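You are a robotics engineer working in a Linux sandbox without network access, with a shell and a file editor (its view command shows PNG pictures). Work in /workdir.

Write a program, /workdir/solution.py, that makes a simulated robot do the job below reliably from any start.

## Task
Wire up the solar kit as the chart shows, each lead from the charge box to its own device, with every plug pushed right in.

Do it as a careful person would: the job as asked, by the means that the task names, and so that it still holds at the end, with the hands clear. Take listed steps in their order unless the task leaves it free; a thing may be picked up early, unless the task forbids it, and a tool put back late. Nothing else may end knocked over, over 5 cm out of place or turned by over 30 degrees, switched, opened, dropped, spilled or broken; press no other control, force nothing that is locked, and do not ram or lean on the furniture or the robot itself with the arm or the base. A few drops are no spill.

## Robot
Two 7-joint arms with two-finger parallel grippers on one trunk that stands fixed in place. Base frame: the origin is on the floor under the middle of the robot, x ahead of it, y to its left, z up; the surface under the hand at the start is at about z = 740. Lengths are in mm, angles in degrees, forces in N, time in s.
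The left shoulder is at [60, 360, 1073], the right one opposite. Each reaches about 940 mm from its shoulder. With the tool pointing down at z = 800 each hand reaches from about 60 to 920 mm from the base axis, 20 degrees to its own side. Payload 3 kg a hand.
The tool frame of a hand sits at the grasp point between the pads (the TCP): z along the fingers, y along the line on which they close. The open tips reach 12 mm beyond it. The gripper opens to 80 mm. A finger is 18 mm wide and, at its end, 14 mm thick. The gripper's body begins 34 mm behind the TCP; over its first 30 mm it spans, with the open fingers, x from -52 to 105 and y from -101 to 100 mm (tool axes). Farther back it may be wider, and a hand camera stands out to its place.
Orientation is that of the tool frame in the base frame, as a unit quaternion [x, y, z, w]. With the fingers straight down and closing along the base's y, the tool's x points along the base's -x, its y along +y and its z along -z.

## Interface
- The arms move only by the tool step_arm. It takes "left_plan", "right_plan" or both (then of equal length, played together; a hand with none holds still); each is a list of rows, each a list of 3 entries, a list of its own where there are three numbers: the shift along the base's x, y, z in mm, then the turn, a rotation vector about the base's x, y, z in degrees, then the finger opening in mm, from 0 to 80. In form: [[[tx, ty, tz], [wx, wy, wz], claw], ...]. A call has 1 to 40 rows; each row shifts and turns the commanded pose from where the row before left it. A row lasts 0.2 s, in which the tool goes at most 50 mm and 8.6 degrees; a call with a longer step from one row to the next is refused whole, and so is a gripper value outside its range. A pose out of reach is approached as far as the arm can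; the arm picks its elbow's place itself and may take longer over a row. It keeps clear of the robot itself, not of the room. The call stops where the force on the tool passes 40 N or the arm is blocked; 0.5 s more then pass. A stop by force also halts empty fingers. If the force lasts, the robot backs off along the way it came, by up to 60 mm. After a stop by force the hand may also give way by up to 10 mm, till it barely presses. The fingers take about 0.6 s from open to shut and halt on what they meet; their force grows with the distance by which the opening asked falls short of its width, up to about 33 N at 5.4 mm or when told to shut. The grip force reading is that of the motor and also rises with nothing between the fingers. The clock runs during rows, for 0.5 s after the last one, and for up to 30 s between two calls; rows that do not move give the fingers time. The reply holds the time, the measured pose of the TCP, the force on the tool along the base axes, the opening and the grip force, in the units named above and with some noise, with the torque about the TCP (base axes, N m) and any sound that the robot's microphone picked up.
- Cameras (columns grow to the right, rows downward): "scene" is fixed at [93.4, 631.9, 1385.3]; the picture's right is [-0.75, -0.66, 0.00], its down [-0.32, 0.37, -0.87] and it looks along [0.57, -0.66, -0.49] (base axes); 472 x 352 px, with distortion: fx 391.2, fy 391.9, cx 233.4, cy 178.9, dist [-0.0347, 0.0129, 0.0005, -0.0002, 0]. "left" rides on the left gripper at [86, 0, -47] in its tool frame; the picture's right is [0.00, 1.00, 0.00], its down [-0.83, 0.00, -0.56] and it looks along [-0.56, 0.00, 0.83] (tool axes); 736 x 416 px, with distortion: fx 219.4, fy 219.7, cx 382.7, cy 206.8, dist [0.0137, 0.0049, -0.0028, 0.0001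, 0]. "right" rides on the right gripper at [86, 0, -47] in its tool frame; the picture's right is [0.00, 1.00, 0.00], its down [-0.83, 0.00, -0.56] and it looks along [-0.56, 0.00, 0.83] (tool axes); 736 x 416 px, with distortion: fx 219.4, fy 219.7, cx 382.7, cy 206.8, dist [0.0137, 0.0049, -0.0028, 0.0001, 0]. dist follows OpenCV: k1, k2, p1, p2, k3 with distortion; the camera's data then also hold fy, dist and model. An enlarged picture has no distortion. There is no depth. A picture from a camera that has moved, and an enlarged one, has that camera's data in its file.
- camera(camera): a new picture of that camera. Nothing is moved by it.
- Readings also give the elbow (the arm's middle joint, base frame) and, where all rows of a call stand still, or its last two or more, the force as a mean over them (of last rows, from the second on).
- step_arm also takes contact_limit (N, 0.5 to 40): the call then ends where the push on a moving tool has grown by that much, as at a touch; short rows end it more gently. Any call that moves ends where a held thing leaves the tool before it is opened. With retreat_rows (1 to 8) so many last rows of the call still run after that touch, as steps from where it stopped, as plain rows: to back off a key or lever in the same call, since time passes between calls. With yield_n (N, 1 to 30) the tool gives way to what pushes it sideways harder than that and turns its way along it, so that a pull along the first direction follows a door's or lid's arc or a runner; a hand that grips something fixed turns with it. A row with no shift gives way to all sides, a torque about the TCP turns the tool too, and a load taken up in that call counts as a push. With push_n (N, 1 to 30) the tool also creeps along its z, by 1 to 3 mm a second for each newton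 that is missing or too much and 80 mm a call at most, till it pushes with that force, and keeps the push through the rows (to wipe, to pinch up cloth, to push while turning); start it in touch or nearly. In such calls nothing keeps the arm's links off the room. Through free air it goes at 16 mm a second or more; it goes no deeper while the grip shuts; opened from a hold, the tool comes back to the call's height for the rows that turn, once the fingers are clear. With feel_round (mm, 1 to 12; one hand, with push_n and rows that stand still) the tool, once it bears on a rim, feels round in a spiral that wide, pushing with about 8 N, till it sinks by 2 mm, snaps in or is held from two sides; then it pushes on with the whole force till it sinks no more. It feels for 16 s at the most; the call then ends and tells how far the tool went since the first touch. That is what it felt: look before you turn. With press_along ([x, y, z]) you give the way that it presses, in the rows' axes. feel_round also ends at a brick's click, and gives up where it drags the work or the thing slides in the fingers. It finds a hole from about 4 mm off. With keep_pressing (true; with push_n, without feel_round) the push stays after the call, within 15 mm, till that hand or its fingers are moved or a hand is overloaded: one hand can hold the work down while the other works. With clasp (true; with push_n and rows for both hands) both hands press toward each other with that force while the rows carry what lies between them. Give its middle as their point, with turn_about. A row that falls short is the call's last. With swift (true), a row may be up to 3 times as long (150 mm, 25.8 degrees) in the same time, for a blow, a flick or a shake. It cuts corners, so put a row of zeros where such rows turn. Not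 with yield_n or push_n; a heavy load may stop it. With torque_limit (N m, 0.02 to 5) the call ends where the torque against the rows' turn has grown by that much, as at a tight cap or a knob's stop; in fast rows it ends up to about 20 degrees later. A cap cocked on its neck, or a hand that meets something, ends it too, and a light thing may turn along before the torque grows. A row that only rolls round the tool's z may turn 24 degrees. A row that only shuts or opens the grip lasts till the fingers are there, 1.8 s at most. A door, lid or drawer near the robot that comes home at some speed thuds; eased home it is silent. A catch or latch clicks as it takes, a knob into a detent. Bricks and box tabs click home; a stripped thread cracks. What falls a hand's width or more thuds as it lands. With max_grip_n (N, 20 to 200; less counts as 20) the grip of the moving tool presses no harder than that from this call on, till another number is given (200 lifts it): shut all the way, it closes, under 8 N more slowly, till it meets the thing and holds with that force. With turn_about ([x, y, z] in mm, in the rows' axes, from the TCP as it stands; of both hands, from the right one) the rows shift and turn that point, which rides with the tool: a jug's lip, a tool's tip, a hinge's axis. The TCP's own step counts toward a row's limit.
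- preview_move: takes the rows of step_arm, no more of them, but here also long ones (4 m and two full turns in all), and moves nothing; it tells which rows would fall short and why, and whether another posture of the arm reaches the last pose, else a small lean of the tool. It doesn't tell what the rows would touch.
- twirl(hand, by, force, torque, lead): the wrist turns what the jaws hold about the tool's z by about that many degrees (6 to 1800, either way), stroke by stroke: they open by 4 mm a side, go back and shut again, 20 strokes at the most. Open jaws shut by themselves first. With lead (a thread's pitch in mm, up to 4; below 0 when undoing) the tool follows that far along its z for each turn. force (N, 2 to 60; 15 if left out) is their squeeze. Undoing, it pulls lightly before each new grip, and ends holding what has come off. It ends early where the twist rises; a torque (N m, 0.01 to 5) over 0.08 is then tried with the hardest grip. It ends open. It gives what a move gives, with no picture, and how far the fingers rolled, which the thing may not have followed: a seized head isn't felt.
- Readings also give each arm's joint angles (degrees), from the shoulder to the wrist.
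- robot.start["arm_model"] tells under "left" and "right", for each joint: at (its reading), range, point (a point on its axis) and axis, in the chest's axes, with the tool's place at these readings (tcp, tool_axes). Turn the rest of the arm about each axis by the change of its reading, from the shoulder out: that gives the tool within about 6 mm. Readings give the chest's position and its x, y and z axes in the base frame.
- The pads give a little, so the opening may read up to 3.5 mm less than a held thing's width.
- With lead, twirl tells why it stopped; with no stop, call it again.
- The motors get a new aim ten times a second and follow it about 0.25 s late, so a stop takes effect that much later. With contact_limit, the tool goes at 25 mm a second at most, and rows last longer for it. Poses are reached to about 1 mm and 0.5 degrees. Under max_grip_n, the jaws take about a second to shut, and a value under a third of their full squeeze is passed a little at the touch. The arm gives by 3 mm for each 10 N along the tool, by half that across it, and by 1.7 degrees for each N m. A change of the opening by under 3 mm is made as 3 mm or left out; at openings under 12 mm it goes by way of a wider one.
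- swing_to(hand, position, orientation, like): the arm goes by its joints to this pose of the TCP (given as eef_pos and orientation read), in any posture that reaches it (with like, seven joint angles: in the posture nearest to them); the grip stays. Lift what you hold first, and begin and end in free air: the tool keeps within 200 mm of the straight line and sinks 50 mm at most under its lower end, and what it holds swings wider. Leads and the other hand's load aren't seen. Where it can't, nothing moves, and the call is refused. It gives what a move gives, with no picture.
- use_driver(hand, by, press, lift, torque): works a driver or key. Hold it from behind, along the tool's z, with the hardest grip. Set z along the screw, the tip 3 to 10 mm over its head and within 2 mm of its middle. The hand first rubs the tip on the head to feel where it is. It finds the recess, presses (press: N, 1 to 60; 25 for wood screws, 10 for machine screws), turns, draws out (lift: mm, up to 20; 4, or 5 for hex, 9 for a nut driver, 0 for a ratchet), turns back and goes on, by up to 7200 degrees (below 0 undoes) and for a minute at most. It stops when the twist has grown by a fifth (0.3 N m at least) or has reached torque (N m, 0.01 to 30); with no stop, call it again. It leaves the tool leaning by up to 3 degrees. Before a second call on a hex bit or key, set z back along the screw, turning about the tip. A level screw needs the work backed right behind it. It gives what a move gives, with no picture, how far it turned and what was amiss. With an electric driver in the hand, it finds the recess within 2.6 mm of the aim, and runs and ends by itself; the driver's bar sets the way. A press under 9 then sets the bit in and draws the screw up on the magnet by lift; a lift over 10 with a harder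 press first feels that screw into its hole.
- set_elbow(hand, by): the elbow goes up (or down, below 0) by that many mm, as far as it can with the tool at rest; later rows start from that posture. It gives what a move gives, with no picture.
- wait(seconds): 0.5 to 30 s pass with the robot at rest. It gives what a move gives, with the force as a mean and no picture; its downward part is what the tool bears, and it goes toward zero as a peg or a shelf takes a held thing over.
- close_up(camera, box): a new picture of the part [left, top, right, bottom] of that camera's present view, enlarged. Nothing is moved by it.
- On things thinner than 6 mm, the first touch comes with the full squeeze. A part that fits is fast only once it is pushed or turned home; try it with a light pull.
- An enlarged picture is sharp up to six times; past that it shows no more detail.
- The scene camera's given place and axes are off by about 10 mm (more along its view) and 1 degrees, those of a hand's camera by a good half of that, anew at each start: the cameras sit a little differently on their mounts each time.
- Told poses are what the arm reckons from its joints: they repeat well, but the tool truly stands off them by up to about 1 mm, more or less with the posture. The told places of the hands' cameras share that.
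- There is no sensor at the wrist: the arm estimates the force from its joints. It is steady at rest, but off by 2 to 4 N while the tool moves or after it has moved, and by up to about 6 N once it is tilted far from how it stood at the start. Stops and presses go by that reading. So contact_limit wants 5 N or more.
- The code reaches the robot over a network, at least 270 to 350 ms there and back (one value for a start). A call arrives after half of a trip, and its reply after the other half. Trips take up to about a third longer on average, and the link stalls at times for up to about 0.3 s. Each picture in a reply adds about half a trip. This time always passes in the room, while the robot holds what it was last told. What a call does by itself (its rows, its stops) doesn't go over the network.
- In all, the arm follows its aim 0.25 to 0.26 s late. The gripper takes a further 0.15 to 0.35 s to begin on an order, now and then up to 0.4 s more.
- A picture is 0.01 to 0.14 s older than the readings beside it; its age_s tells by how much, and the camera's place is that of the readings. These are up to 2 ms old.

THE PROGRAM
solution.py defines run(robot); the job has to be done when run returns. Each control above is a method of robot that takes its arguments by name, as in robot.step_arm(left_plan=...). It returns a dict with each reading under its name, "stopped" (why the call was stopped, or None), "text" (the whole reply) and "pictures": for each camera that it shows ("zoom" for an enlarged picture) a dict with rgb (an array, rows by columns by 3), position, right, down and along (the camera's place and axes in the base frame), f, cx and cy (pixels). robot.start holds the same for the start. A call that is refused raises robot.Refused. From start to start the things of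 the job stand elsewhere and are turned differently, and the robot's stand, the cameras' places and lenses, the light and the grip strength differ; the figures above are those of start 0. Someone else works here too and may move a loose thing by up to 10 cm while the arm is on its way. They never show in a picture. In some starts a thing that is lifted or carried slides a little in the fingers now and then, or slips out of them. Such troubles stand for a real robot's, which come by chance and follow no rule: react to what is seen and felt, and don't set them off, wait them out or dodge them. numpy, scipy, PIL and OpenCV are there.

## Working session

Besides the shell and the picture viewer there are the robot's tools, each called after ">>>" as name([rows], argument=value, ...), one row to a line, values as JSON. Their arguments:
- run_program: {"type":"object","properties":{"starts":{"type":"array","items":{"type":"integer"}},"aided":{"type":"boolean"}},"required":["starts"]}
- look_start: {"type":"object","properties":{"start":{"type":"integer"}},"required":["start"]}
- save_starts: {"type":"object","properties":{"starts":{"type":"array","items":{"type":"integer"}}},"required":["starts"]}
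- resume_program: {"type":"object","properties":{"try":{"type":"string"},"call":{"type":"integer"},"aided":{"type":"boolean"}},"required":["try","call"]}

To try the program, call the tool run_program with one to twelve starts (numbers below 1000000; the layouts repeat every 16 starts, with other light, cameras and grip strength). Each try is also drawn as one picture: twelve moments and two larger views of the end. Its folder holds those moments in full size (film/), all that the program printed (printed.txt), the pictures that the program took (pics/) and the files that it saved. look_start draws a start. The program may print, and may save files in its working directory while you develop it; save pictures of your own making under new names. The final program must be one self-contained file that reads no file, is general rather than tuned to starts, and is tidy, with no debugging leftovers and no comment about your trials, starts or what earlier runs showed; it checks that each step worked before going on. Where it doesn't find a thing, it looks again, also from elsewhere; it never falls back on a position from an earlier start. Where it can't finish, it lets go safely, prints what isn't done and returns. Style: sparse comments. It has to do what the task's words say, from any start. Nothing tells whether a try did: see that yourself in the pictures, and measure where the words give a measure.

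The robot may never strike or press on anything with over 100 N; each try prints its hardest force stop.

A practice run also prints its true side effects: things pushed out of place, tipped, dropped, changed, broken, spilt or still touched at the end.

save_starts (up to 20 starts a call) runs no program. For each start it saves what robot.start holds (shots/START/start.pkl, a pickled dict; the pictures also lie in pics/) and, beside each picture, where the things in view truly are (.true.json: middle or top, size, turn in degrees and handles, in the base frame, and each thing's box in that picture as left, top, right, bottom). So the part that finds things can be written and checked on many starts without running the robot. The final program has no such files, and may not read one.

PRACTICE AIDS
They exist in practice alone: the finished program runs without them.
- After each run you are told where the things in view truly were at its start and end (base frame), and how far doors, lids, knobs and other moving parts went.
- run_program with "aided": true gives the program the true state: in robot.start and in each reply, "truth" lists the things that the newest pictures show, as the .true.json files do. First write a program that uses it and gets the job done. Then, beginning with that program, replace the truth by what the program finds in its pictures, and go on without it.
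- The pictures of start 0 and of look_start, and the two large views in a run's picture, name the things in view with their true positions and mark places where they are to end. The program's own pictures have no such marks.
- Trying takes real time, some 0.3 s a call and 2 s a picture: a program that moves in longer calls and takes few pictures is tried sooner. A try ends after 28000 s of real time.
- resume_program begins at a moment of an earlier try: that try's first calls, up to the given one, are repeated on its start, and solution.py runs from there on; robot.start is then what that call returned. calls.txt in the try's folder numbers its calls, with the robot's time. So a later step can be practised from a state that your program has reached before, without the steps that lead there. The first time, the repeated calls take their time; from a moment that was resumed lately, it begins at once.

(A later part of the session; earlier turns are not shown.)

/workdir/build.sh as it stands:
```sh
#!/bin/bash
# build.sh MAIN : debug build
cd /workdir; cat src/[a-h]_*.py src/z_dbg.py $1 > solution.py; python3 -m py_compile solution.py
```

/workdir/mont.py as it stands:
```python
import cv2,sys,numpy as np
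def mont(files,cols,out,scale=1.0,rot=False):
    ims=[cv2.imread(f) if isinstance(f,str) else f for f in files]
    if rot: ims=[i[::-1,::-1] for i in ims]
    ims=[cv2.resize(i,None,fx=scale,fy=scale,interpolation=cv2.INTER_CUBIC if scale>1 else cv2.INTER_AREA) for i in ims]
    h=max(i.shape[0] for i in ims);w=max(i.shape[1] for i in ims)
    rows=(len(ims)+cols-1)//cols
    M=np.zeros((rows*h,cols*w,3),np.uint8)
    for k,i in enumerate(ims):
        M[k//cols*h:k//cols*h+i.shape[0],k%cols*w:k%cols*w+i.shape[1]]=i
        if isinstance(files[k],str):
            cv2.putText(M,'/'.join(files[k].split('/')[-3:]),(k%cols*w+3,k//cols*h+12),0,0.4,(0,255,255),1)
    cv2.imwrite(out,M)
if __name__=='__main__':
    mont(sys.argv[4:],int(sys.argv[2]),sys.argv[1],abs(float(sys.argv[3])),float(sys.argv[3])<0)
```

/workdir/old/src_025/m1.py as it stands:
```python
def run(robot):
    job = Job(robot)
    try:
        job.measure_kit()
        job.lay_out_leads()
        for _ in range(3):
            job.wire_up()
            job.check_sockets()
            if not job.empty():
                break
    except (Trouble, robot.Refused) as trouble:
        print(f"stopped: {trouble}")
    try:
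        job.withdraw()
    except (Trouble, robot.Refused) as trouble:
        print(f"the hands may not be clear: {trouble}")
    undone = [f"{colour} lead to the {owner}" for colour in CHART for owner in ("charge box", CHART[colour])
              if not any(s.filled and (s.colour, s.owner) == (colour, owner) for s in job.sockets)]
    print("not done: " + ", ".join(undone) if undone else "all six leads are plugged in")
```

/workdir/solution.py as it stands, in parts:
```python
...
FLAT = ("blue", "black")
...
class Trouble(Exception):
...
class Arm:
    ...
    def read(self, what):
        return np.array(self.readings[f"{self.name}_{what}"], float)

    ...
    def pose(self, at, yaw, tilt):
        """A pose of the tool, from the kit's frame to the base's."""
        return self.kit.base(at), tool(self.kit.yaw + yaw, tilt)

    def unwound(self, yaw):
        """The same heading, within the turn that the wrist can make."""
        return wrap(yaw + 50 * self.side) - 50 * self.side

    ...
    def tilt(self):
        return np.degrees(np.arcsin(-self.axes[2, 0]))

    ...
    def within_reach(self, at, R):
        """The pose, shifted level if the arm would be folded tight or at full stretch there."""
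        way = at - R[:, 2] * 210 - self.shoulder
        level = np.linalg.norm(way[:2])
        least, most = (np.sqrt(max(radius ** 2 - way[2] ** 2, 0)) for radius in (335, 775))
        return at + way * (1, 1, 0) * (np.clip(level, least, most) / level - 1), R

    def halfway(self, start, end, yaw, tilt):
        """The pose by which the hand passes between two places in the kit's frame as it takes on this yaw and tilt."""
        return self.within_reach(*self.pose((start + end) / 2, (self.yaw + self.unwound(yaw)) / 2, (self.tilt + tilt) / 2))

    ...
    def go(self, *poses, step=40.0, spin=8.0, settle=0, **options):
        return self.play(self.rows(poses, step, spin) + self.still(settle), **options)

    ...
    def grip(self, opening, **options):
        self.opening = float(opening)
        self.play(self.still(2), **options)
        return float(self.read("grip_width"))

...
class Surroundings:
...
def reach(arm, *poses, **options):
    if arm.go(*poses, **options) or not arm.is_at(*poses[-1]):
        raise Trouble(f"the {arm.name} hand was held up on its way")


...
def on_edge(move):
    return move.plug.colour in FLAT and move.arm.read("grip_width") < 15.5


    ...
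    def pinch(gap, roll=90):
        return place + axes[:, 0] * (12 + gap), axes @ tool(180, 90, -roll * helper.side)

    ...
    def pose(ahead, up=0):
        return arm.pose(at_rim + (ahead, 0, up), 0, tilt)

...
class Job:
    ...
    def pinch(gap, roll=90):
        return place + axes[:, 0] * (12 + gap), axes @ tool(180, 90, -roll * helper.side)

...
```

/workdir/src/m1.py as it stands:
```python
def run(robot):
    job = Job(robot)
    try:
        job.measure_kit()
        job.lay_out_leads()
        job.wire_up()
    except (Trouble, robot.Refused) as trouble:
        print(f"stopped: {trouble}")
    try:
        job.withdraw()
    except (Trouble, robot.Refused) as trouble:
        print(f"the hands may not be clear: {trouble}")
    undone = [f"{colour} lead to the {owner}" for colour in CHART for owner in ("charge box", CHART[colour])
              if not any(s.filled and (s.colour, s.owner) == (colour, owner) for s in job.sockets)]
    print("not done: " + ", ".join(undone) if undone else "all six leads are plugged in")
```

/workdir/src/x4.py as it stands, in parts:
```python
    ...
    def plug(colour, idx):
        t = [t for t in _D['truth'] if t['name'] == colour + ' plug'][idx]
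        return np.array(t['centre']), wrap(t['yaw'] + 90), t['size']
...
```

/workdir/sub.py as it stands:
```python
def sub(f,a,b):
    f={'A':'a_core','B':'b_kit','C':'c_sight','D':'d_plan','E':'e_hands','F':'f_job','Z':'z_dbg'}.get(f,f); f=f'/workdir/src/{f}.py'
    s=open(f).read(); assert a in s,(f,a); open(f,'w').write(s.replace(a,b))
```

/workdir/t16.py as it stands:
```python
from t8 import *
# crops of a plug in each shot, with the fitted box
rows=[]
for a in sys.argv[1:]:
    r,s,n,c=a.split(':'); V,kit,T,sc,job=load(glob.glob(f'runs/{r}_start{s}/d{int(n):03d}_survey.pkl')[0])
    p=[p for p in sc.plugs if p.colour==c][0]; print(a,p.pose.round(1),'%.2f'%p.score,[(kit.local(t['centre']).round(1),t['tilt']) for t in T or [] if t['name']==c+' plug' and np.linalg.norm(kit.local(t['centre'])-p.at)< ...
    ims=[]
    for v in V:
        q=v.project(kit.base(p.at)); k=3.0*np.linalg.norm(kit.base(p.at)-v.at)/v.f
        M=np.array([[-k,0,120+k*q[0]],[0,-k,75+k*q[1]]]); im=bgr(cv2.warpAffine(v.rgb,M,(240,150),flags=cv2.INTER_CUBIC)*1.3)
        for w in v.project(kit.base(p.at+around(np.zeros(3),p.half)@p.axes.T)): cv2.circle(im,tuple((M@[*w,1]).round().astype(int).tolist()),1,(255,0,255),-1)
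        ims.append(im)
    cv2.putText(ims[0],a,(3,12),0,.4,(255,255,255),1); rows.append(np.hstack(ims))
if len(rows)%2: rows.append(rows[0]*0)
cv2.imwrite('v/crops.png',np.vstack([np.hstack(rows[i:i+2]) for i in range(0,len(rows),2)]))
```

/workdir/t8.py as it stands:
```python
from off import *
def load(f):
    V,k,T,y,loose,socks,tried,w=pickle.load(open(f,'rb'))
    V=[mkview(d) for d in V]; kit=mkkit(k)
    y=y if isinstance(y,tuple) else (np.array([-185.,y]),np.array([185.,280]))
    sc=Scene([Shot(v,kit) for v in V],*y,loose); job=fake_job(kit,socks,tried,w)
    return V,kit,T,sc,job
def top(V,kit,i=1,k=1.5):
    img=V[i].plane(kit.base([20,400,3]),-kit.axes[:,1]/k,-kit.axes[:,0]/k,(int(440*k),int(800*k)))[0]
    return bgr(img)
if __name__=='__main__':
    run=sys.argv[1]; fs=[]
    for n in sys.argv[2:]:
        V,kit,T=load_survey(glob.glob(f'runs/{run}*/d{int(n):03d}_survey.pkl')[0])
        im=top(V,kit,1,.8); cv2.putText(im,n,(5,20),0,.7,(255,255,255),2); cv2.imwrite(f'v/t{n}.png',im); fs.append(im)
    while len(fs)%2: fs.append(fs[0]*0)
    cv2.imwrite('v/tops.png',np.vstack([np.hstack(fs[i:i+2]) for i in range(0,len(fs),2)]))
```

>>> run_program(starts=[83,86], aided=true)

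```text
start 83: the program ran to its end; ended at 908 s after 393 calls; force stops 0; side effects: none; picture: runs/031_start83/film.png
truly, at the start (base frame, mm): yellow lead middle [385.0, -255.0, 743.0]; yellow plug middle [447.0, -112.0, 747.0], turned -30.0 degrees; yellow plug middle [476.0, -129.0, 747.0], turned -30.0 degrees; red lead middle [653.0, 233.0, 742.0]; red plug middle [649.0, 82.0, 747.0], turned 173.0 degrees; red plug middle [682.0, 78.0, 747.0], turned 173.0 degrees; white lead middle [681.0, -181.0, 742.0]; white plug middle [648.0, -33.0, 747.0], turned 13.0 degrees; white plug middle [681.0, -25.0, 747.0], turned 13.0 degrees; green lead middle [505.0, 109.0, 743.0]; green plug middle [465.0, -42.0, 747.0], turned 172.0 degrees; green plug middle [499.0, -47.0, 747.0], turned 172.0 degrees; black lead middle [573.0, 270.0, 742.0]; black plug middle [541.0, 117.0, 746.0], turned 175.0 degrees; black plug middle [575.0, 114.0, 746.0], turned 175.0 degrees; blue lead middle [616.0, -279.0, 742.0]
truly, at the end (base frame, mm): yellow lead middle [377.0, -250.0, 743.0]; yellow plug middle [447.0, -112.0, 747.0], turned -30.0 degrees; yellow plug middle [476.0, -129.0, 747.0], turned -30.0 degrees; red lead middle [653.0, 233.0, 742.0]; red plug middle [649.0, 82.0, 747.0], turned 173.0 degrees; red plug middle [682.0, 78.0, 747.0], turned 173.0 degrees; white lead middle [681.0, -181.0, 742.0]; white plug middle [648.0, -33.0, 747.0], turned 13.0 degrees; white plug middle [681.0, -25.0, 747.0], turned 13.0 degrees; green lead middle [505.0, 109.0, 743.0]; green plug middle [465.0, -42.0, 747.0], turned 172.0 degrees; green plug middle [499.0, -47.0, 747.0], turned 172.0 degrees; black lead middle [574.0, -244.0, 774.0];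 black plug middle [704.0, -335.0, 792.0], turned 90.0 degrees; black plug middle [704.0, -130.0, 791.0], turned 90.0 degrees; blue lead middle [480.0, -180.0, 768.0]
could not plug in the blue lead this time: the right hand was held up on its way
could not plug in the blue lead this time: the left hand did not get the plug's tip
[('blue', 'charge box'), ('black', 'charge box'), ('black', 'radio')]

start 86: the program ran to its end; ended at 787 s after 344 calls; force stops 0; side effects: none; picture: runs/031_start86/film.png
truly, at the start (base frame, mm): yellow lead middle [505.0, -307.0, 743.0]; yellow plug middle [541.0, -156.0, 747.0], turned -20.0 degrees; yellow plug middle [573.0, -168.0, 747.0], turned -20.0 degrees; red lead middle [654.0, 269.0, 743.0]; red plug middle [679.0, 117.0, 747.0], turned -167.0 degrees; red plug middle [713.0, 123.0, 747.0], turned -167.0 degrees; white lead middle [699.0, -264.0, 743.0]; white plug middle [661.0, -113.0, 747.0], turned 8.0 degrees; white plug middle [695.0, -109.0, 747.0], turned 8.0 degrees; green lead middle [517.0, 275.0, 743.0]; green plug middle [524.0, 120.0, 747.0], turned -171.0 degrees; green plug middle [557.0, 125.0, 747.0], turned -171.0 degrees; black lead middle [600.0, 280.0, 743.0]; black plug middle [603.0, 124.0, 746.0], turned -175.0 degrees; black plug middle [636.0, 131.0, 746.0], turned -173.0 degrees; blue lead middle [635.0, -156.0, 742.0]
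truly, at the end (base frame, mm): yellow lead middle [504.0, -307.0, 743.0]; yellow plug middle [541.0, -156.0, 747.0], turned -20.0 degrees; yellow plug middle [573.0, -168.0, 747.0], turned -20.0 degrees; red lead middle [529.0, 184.0, 744.0]; red plug middle [439.0, 6.0, 747.0], turned 162.0 degrees; red plug middle [713.0, 121.0, 747.0], turned -133.0 degrees; white lead middle [699.0, -264.0, 743.0]; white plug middle [661.0, -113.0, 747.0], turned 8.0 degrees; white plug middle [695.0, -109.0, 747.0], turned 8.0 degrees; green lead middle [517.0, 275.0, 743.0]; green plug middle [524.0, 120.0, 747.0], turned -171.0 degrees; green plug middle [557.0, 125.0, 747.0], turned -171.0 degrees; black lead middle [625.0, -193.0, 772.0]; black plug middle [754.0, -285.0, 792.0], turned 90.0 degrees; black plug middle [754.0, -80.0, 791.0], turned 90.0 degrees; blue lead middle [536.0, -283.0, 756.0]
could not plug in the blue lead this time: the fingers did not get the blue plug as they should
could not plug in the blue lead this time: the fingers did not get the blue plug as they should
[('blue', 'fan'), ('black', 'charge box'), ('black', 'radio')]
```

```bash
cd /workdir; for s in 83 86; do grep -E "SCENE|MOVE|NOTE|TROUBLE|seated|place" runs/031_start$s/dbg.txt | sed -E 's/(red|yel|whi|gre)\([^)]*\)(\?[0-9.\/]*)? ?//g; s/  */ /g' | cut -c1-170; echo; done
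```

```text
79 SCENE 1 at -185,0 found 12 of 12 cpu 6 blu(-135 -97 6|108) blu(-167 -108 6|108) bla(-145 143 6|-96) bla(-179 147 7|-96)
86 MOVE lay out blue right [-158.9 -133.8 14.6] yaw 108 tilt 0 open 19 behind 28 cost 4.4 
143 SCENE 2 at -185,0 found 10 of 12 cpu 9 bla(-145 143 6|-95) bla(-178 146 6|-96)
156 MOVE lay out black right [-175.5 173. 17.5] yaw 84 tilt 0 open 19 behind 28 cost 4.4 
210 SCENE 3 at -265,-540 found 2 of 12 cpu 13 blu(-339 -608 6|-80) bla(-266 -632 8|-76)
210 MOVE plug in black right [-269.2 -621. 19.4] yaw -76 tilt 21 open 27 behind 11 cost 1.1 radio
227 NOTE FORCED
253 NOTE TIPTOUCH [-0.9 -1.1 0.5]
281 NOTE REGRIP edge
299 NOTE TIPTOUCH [-1.2 0.2 0.6]
360 seated 0 [12.3 0.7 -0.1]
378 SCENE 11 at -335,-60 found 6 of 11 cpu 14 blu(-419 -60 7|87) bla(-325 -70 6|93)
378 MOVE plug in black right [-324.9 -78.3 16. ] yaw 93 tilt 28 open 27 behind 8 cost 0.0 charge box
396 NOTE FORCED
418 NOTE TIPTOUCH [ 1.9 -0. 0.2]
447 NOTE REGRIP edge
465 NOTE TIPTOUCH [ 0.5 0. -0.4]
528 seated 0 [12.9 0.9 0.6]
540 SCENE 19 at -338,-540 found 1 of 10 cpu 15 blu(-339 -609 6|-79)
540 MOVE plug in blue right [-340.4 -600.7 16. ] yaw -79 tilt 28 open 27 behind 8 cost 0.0 fan
557 NOTE FORCED
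565 TROUBLE the right hand was held up on its way
590 SCENE 20 at -303,-439 found 1 of 10 cpu 16 blu(-291 -445 6|-30)
590 MOVE lay aside blue right [-291. -445.3 14.6] yaw -30 tilt 0 open 28 behind 0 cost 4.1 
603 place [-247.1 -436.1 -15. ]
620 SCENE 21 at -246,-436 found 1 of 10 cpu 17 blu(-248 -437 6|-17)
620 MOVE plug in blue right [-255.3 -434.5 16. ] yaw -17 tilt 28 open 27 behind 8 cost 2.0 fan
638 NOTE FORCED
669 NOTE TIPTOUCH [ 0.1 -0.3 -1.1]
697 NOTE REGRIP edge
716 NOTE TIPTOUCH [-10.3 0.3 -0. ]
734 TROUBLE the left hand did not get the plug's tip
753 SCENE 25 at -218,-122 found 7 of 10 cpu 19 blu(-209 -113 7|94)
753 MOVE plug in blue right [-208. -120.5 16.3] yaw 94 tilt 27 open 27 behind 8 cost 3.7 charge box
771 NOTE FORCED
791 NOTE TIPTOUCH [ 0.8 -0.2 -0. ]
819 NOTE REGRIP edge
837 NOTE TIPTOUCH [-4.3 -1.3 0.3]
899 seated 0 [11.9 1.2 0.7]

79 SCENE 1 at -185,0 found 12 of 12 cpu 6 blu(-130 -40 7|114) blu(-99 -27 6|113) bla(-134 110 6|-84) bla(-168 103 6|-86)
86 MOVE lay out blue right [-119. -65.3 14.6] yaw 114 tilt 0 open 19 behind 28 cost 5.1 
142 SCENE 2 at -185,0 found 10 of 12 cpu 9 bla(-167 103 6|-85) bla(-135 110 6|-83)
142 MOVE lay out black right [-169.6 130.3 14.6] yaw 95 tilt 0 open 14 behind 28 cost 4.9 
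199 SCENE 3 at -265,-540 found 2 of 12 cpu 12 blu(-369 -599 6|-47) bla(-265 -633 8|-74)
199 MOVE plug in black right [-268.2 -622.4 19.3] yaw -74 tilt 22 open 27 behind 11 cost 1.1 radio
215 NOTE FORCED
239 NOTE TIPTOUCH [ 0.3 -0.4 -0.7]
269 NOTE REGRIP edge
287 NOTE TIPTOUCH [-0.8 1.5 -0.6]
350 seated 0 [12.1 -0.6 -0.1]
360 SCENE 11 at -335,-60 found 7 of 11 cpu 14 blu(-419 -67 7|106) bla(-296 -65 7|95)
360 MOVE plug in black right [-295.7 -72.9 17. ] yaw 95 tilt 27 open 27 behind 8 cost 0.5 charge box
378 NOTE FORCED
399 NOTE TIPTOUCH [ 0.3 1. -0.6]
427 NOTE REGRIP edge
445 NOTE TIPTOUCH [-4.3 -0.7 0.3]
507 seated 0 [12. -0.5 0.4]
519 SCENE 19 at -369,-540 found 1 of 10 cpu 15 blu(-369 -599 6|-48)
519 MOVE lay aside blue right [-369.1 -598.9 14.6] yaw -48 tilt 0 open 28 behind 0 cost 3.5 
533 place [-360.5 -623. -75. ]
552 SCENE 20 at -360,-540 found 1 of 10 cpu 16 blu(-361 -619 6|-60)
552 MOVE plug in blue right [-365.2 -611.7 16. ] yaw -60 tilt 28 open 27 behind 8 cost 0.0 fan
570 NOTE FORCED
608 NOTE TIPTOUCH [ 0.2 0.2 -0.8]
636 NOTE REGRIP edge
654 NOTE TIPTOUCH [ 0.4 -0.4 -1.8]
726 seated 0 [14.1 -1.2 -0.3]
738 SCENE 28 at -385,-67 found 3 of 9 cpu 17 blu(-408 -95 8|151)
738 MOVE plug in blue right [-401.3 -99. 18.1] yaw 151 tilt 28 open 27 behind 8 cost 0.0 charge box
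753 TROUBLE the fingers did not get the blue plug as they should
765 SCENE 29 at -385,-98 found 3 of 9 cpu 18 blu(-407 -95 8|152)
765 MOVE plug in blue right [-399.5 -98.9 18.9] yaw 152 tilt 24 open 27 behind 8 cost 2.5 charge box
780 TROUBLE the fingers did not get the blue plug as they should
```

```bash
cd /workdir && f(){ awk -v a=$2 -v b=$3 '$1>=a && $1<=b' runs/031_start$1/dbg.txt | sed 's/  */ /g' | cut -c1-210; echo; }; f 83 553 578; f 83 664 725; f 86 745 755;  f 86 684 727; python3 mont.py v/rg.png 2 0.9 $(ls runs/031_start83/d02[2-4]*regrip*.jpg); python3 t16.py 031:86:28:blue 031:86:29:blue 031:83:20:blue 031:86:19:blue
```

```text
553 mv r [-340.7 -600.7 16.3] y-79 t27.9 w 17.4 F [-3 0 2] q [ 19 44 -50 156 -20 -24 81] 
557 mv r [-344.1 -586.2 100.9] y-79 t28.2 w 17.4 F [-3 -1 0] q [ 42 27 -73 165 -18 -12 72] 
557 NOTE FORCED
565 mv r [-303.6 -439.7 119.7] y-30 t19.8 w 17.4 F [-2 0 1] q [ 79 11 -101 169 -37 -8 46] stopped in row 12 (right hand): the arm was blocked (arm near the robot's body)
565 TROUBLE the right hand was held up on its way
566 mv r [-295.1 -440.9 119.9] y-30 t19.8 w 17.4 F [-2 1 1] q [ 74 10 -96 168 -36 -7 46] 
571 mv r [-295.6 -441.1 19.4] y-30 t19.8 w 17.2 F [-4 1 1] q [ 30 37 -46 161 -31 -30 53] 
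572 mv r [-295.6 -441.1 19.4] y-30 t19.8 w 27.3 F [-4 1 0] q [ 30 36 -46 161 -31 -30 53] 
575 mv r [-300.8 -437.3 169.7] y-30 t19.7 w 27.3 F [-3 0 1] q [ 144 16 -161 171 -20 5 32] 
578 mv r [-318.6 -519.5 313.6] y0 t0.2 w 27.3 F [-2 -2 1] q [ 124 30 -154 148 15 60 -41] 

664 mv l [-219.4 -39.9 193.4] y0 t-0.1 w 0.0 F [-1 0 0] q [ 25 18 12 125 96 41 -46] 
669 mv l [-219.4 -73.9 174. ] y0 t-0.1 w 0.0 F [0 0 1] q [ 28 24 14 120 98 38 -47] stopped in row 23 (left hand): TOUCH
669 NOTE TIPTOUCH [ 0.1 -0.3 -1.1]
670 mv l [-220.3 -68.1 178. ] y-0 t0.1 w 0.0 F [0 0 0] q [ 27 22 13 121 98 38 -47] 
672 mv l [-220.4 -68.2 177.8] y-0 t0.1 w 40.0 F [0 0 0] q [ 27 22 13 121 98 38 -47] 
674 mv l [-219.5 -77.9 172.9] y-0 t0.1 w 40.0 F [0 0 0] q [ 28 24 14 119 99 37 -47] 
677 mv l [-219.4 -77.9 173.1] y-1 t-0.0 w 3.4 F [0 1 1] q [ 28 24 14 119 98 38 -47] 
679 mv r [-219.6 -117.4 160.3] y90 t58.4 w 50.2 F [ 2 -3 -1] q [ 52 14 -42 140 88 66 -147] 
682 mv l [-221.6 -77.9 172.3] y-90 t59.1 w 3.4 F [0 0 0] q [ 30 24 12 120 100 38 -138] 
684 mv r [-220.2 -112. 159.3] y90 t59.0 w 50.2 F [ 3 -2 -1] q [ 52 15 -42 140 89 66 -147] 
687 mv r [-220.7 -112.1 159.2] y90 t58.9 w 11.7 F [ 1 -3 0] q [ 52 15 -42 140 89 66 -147] 
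689 mv l [-221.2 -78.3 172.5] y-90 t59.3 w 40.3 F [0 0 0] q [ 30 24 12 120 100 38 -138] 
691 mv l [-219.2 50.3 250.1] y-90 t0.2 w 40.3 F [ 0 -1 1] q [ 40 7 -3 123 0 50 -52] 
695 mv l [-321.7 579.3 314.6] y-0 t0.1 w 40.3 F [ 0 -1 1] q [ -1 -30 -27 148 -15 60 -17] 
697 mv r [-219.5 -80.4 170.3] y90 t18.2 w 11.7 F [2 0 0] q [ 69 8 -41 139 42 33 -96] 
697 NOTE REGRIP edge
699 mv r [-220.7 -80.2 170.1] y90 t0.1 w 11.7 F [0 0 0] q [ 81 12 -51 136 15 38 -71] 
702 mv r [-219.2 -120.9 162.8] y90 t50.6 w 11.7 F [ 3 -2 -2] q [ 53 11 -40 140 81 57 -141] 
710 mv l [-219.1 -41.3 193.4] y-0 t0.1 w 0.0 F [1 1 0] q [ 33 18 4 125 97 43 -46] 
716 mv l [-219.1 -82.1 169.2] y-0 t0.1 w 0.0 F [ 0 -1 0] q [ 35 24 6 119 100 40 -47] stopped in row 27 (left hand): TOUCH
716 NOTE TIPTOUCH [-10.3 0.3 -0. ]
717 mv l [-220.5 -77.6 172.8] y-0 t0.1 w 0.0 F [-1 0 0] q [ 35 23 6 120 101 40 -47] 
719 mv l [-220.4 -77.5 172.6] y0 t0.0 w 40.0 F [0 0 0] q [ 35 23 6 120 100 40 -47] 
721 mv l [-220. -86.6 167.3] y-0 t0.1 w 40.0 F [ 0 -1 0] q [ 35 25 7 118 101 39 -47] 
724 mv l [-219.2 -85.6 169.1] y-0 t0.2 w 0.0 F [0 2 4] q [ 35 25 7 118 101 40 -48] 

746 mv r [-401.2 -98.8 114.7] y151 t18.1 w 27.0 F [-2 -2 0] q [ 59 7 -19 147 32 38 -139] 
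748 mv r [-400.8 -98.6 41.8] y151 t27.7 w 27.0 F [-2 0 1] q [ 55 22 -17 140 50 43 -157] 
750 mv r [-401.1 -98.6 18.4] y151 t28.0 w 27.0 F [-2 0 2] q [ 53 26 -15 138 53 42 -160] 
752 mv r [-401.1 -98.6 18.5] y151 t27.9 w 19.8 F [-2 0 2] q [ 53 26 -15 138 53 42 -160] 
753 mv r [-401.1 -98.6 18.5] y151 t27.9 w 26.8 F [-2 0 2] q [ 53 26 -15 138 53 42 -160] 
753 TROUBLE the fingers did not get the blue plug as they should

685 mv r [-220.4 -113. 161. ] y90 t59.3 w 50.0 F [-1 1 -1] q [ 42 20 -27 129 90 64 -142] 
688 mv r [-220.3 -113. 161. ] y90 t59.3 w 17.2 F [ 0 1 -1] q [ 42 20 -27 129 90 64 -142] 
689 mv l [-219.8 -75.3 172.3] y-0 t0.1 w 40.2 F [2 1 1] q [ 5 28 30 118 86 36 -45] 
693 mv l [-219.8 49.6 250.1] y-90 t0.2 w 40.2 F [2 0 1] q [ 13 9 19 120 -4 51 -56] 
697 mv l [-369.9 530.8 314.9] y-0 t-0.2 w 40.2 F [0 0 0] q [-21 -27 -8 148 -4 59 -26] 
699 mv r [-219.5 -80.4 170.5] y90 t17.9 w 17.2 F [-1 -2 -1] q [ 63 18 -34 126 44 38 -94] 
714 mv r [-144.9 -422.2 110.8] y0 t17.8 w 17.2 F [ 0 0 -2] q [ 47 32 -46 129 68 22 -54] 
717 mv r [ -51. -424.4 61.3] y-0 t28.8 w 17.2 F [-2 -1 0] q [ 34 47 -34 109 91 17 -71] 
719 mv r [ -36.9 -423.8 61.5] y-0 t29.2 w 17.2 F [-2 0 -2] q [ 33 49 -34 106 90 17 -69] 
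722 mv r [ -28.1 -424. 61.1] y-0 t29.1 w 17.2 F [-3 0 -2] q [ 33 50 -34 104 88 18 -67] stopped in row 9 (right hand): TOUCH
722 depth 5.1
724 mv r [ -19.1 -425.4 61.2] y-0 t28.7 w 17.2 F [-18 -2 -1] q [ 33 51 -35 103 85 18 -64] heard: snap
726 mv r [ -19.1 -425.4 61.3] y-0 t28.7 w 26.2 F [-3 0 -3] q [ 33 51 -35 103 85 18 -64] 
726 seated 0 [14.1 -1.2 -0.3]

031:86:28:blue [-408.3  -95.1    8.   151.     0.1    1.7] 0.79 []
031:86:29:blue [-406.6  -95.1    8.5  151.6    3.9   -3.2] 0.80 []
031:83:20:blue [-291.1 -445.1    5.9  329.9   -0.     0. ] 0.80 []
031:86:19:blue [-369.3 -598.8    6.   311.4    0.    -0.4] 0.80 []
```

View /workdir/v/rg.png

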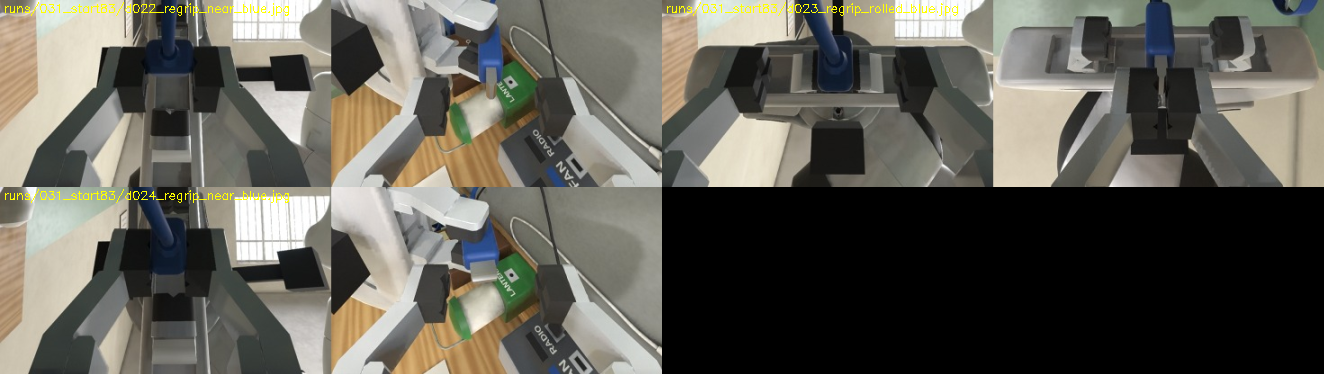

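View /workdir/v/crops.png

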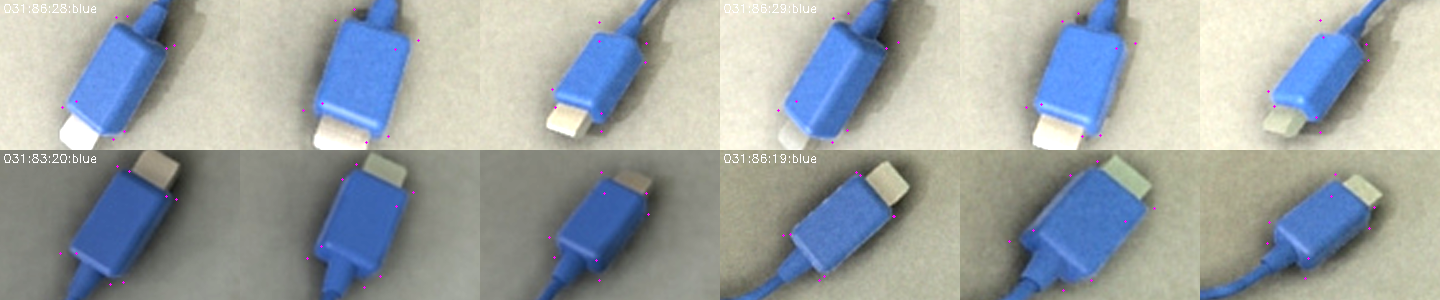

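```bash
cd /workdir && grep -n "halfway" src/[a-f]_*.py && python3 - <<'E'
from sub import sub
sub('A','''    def halfway(self, start, end, yaw, tilt):
        """The pose by which the hand passes between two places in the kit's frame as it takes on this yaw and tilt."""
        return self.within_reach(*self.pose((start + end) / 2, (self.yaw + self.unwound(yaw)) / 2, (self.tilt + tilt) / 2))
''','''    def between(self, start, end, yaw, tilt):
        """The poses by which the hand passes between two places in the kit's frame as it takes on this yaw and tilt."""
        count = 3 if np.linalg.norm(end - start) > 300 else 1
        stations = np.linspace([*start, self.yaw, self.tilt], [*end, self.unwound(yaw), tilt], count + 2)[1:-1]
        return [self.within_reach(*self.pose(station[:3], *station[3:])) for station in stations]
''')
sub('E',"arm.halfway(start, end, yaw, tilt)","*arm.between(start, end, yaw, tilt)")
sub('F',"arm.go(arm.halfway(","arm.go(*arm.between(")
sub('E',"reach(arm, *poses[:3], settle=1)","reach(arm, *poses[:-4], settle=1)")
sub('E',"reach(arm, *poses[3:5], step=22","reach(arm, *poses[-4:-2], step=22")
sub('E',"arm.go(*poses[5:], step=3.5","arm.go(*poses[-2:], step=3.5")
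sub('D',"widest = 18.0 if plug.raised > 1 else width","widest = 2 * np.hypot(*plug.half[1:]) - 1.8 if plug.raised > 1 else width")
sub('E','''def on_edge(move):
    return move.plug.colour in FLAT and move.arm.read("grip_width") < 15.5
''','''def rolled(move):
    """Whether a flat plug stands on its edge or on a corner in the fingers."""
    return move.plug.colour in FLAT and not 15.5 < move.arm.read("grip_width") < 18.5
''')
sub('E',"        for roll in (0, 90) if on_edge(move) else (90,):\n","        for _ in range(2):\n")
sub('E',"            helper.go(pinch(-8, roll), settle=1)\n","            on_edge = helper.read(\"grip_width\") > 8\n            helper.go(pinch(-8, 0 if on_edge else 90), settle=1)\n")
sub('E',"            arm.grip(0)\n    finally:","            arm.grip(0)\n            if not on_edge:\n                break\n    finally:")
sub('E','''    if on_edge(move):
        raise Trouble("the plug is still on its edge")''','''    if rolled(move):
        raise Trouble("the plug still does not lie flat in the fingers")''')
sub('F',"if again or on_edge(move) or","if again or rolled(move) or")
sub('F',"'edge' if on_edge(move)","'edge' if rolled(move)")
E
grep -n "on_edge" src/[d-f]_*.py; ./build.sh src/m1.py; python3 -c "import ast;ast.parse(open('solution.py').read())"; rm -rf old/src_032; cp -r src old/src_032; cat brief.py; df -h /workdir | tail -1
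```

```text
src/a_core.py:154:    def halfway(self, start, end, yaw, tilt):
src/e_hands.py:13:    return [(arm.kit.base(start), arm.axes), arm.halfway(start, end, yaw, tilt), arm.pose(end, yaw, tilt)]
src/f_job.py:94:        stop = arm.go(arm.halfway(arm.place, arm.kit.local(goal), 0, tilt), (goal, R), step=48, spin=8.4)
src/e_hands.py:183:            on_edge = helper.read("grip_width") > 8
src/e_hands.py:184:            helper.go(pinch(-8, 0 if on_edge else 90), settle=1)
src/e_hands.py:188:            if not on_edge:
import sys,glob,re
for d in sorted(glob.glob(f'runs/{sys.argv[1]}'),key=lambda d:int(d.split('start')[1])):
    out=[];n=0;prev=''
    for l in open(d+'/dbg.txt'):
        w=l.split()
        if len(w)<2 or w[1]=='mv' and 'passed its' not in l and 'pop' not in l and 'thud' not in l: continue
        if w[1]=='SCENE':
            n=w[2]
            if prev=='SCENE': out.append('@'+w[4])
        elif w[1]=='MOVE':
            m=re.search(r'\[(.*)\] yaw (\S+) tilt (\S+) open (\S+) behind (\S+) cost (\S+) ?(.*)',l); p=[round(float(x)) for x in m[1].split()]
            out.append(f'#{n} {"O" if w[3]=="out" and w[2]=="lay" else w[2][0].upper()} {w[4][:3]} {w[5][0]}({p[0]},{p[1]}|{m[2]})'+(f'b{m[5]}' if w[2]=='lay' else '')+f' c{float(m[6]):.0f} {m[7][:3]}'.rstrip())
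        elif w[1]=='place': out.append('>'+','.join(str(round(float(x))) for x in re.search(r'\[(.*)\]',l)[1].split()))
        elif w[1]=='TROUBLE': out.append(f'!!{w[0]}s '+' '.join(w[2:])[:38])
        elif w[1]=='seated': out.append('OK'+w[2])
        elif w[1]=='not': out.append('no')
        elif w[1]=='NOTE': out.append(' '.join(w[2:]))
        elif 'passed its limit' in l: out.append('FORCE'+re.search(r'limit at (\d+)',l)[1]+f'@{w[0]}s')
        if 'heard: pop' in l: out.append('POP@'+w[0])
        if 'thud' in l: out.append('THUD@'+w[0])
        prev=w[1]
    t=' '.join(out)+' '
    t=re.sub(r'((?:#\d+ L (\w+) \S+ c\d+ >\S+ ){2})(?:#\d+ L \2 \S+ c\d+ >\S+ )+',r'\1... ',t)
    if len(sys.argv)>2: t=re.sub(r'#\d+ P (\w+) \S+ c\d+ \w+ OK0',r'P\1',t); t=re.sub(r'#\d+ O (\w+) \S+ c\d+',r'O\1',t)
    print(d[5:],t,'\n')
/dev/vda        252G  6.8G   75G   9% /
```

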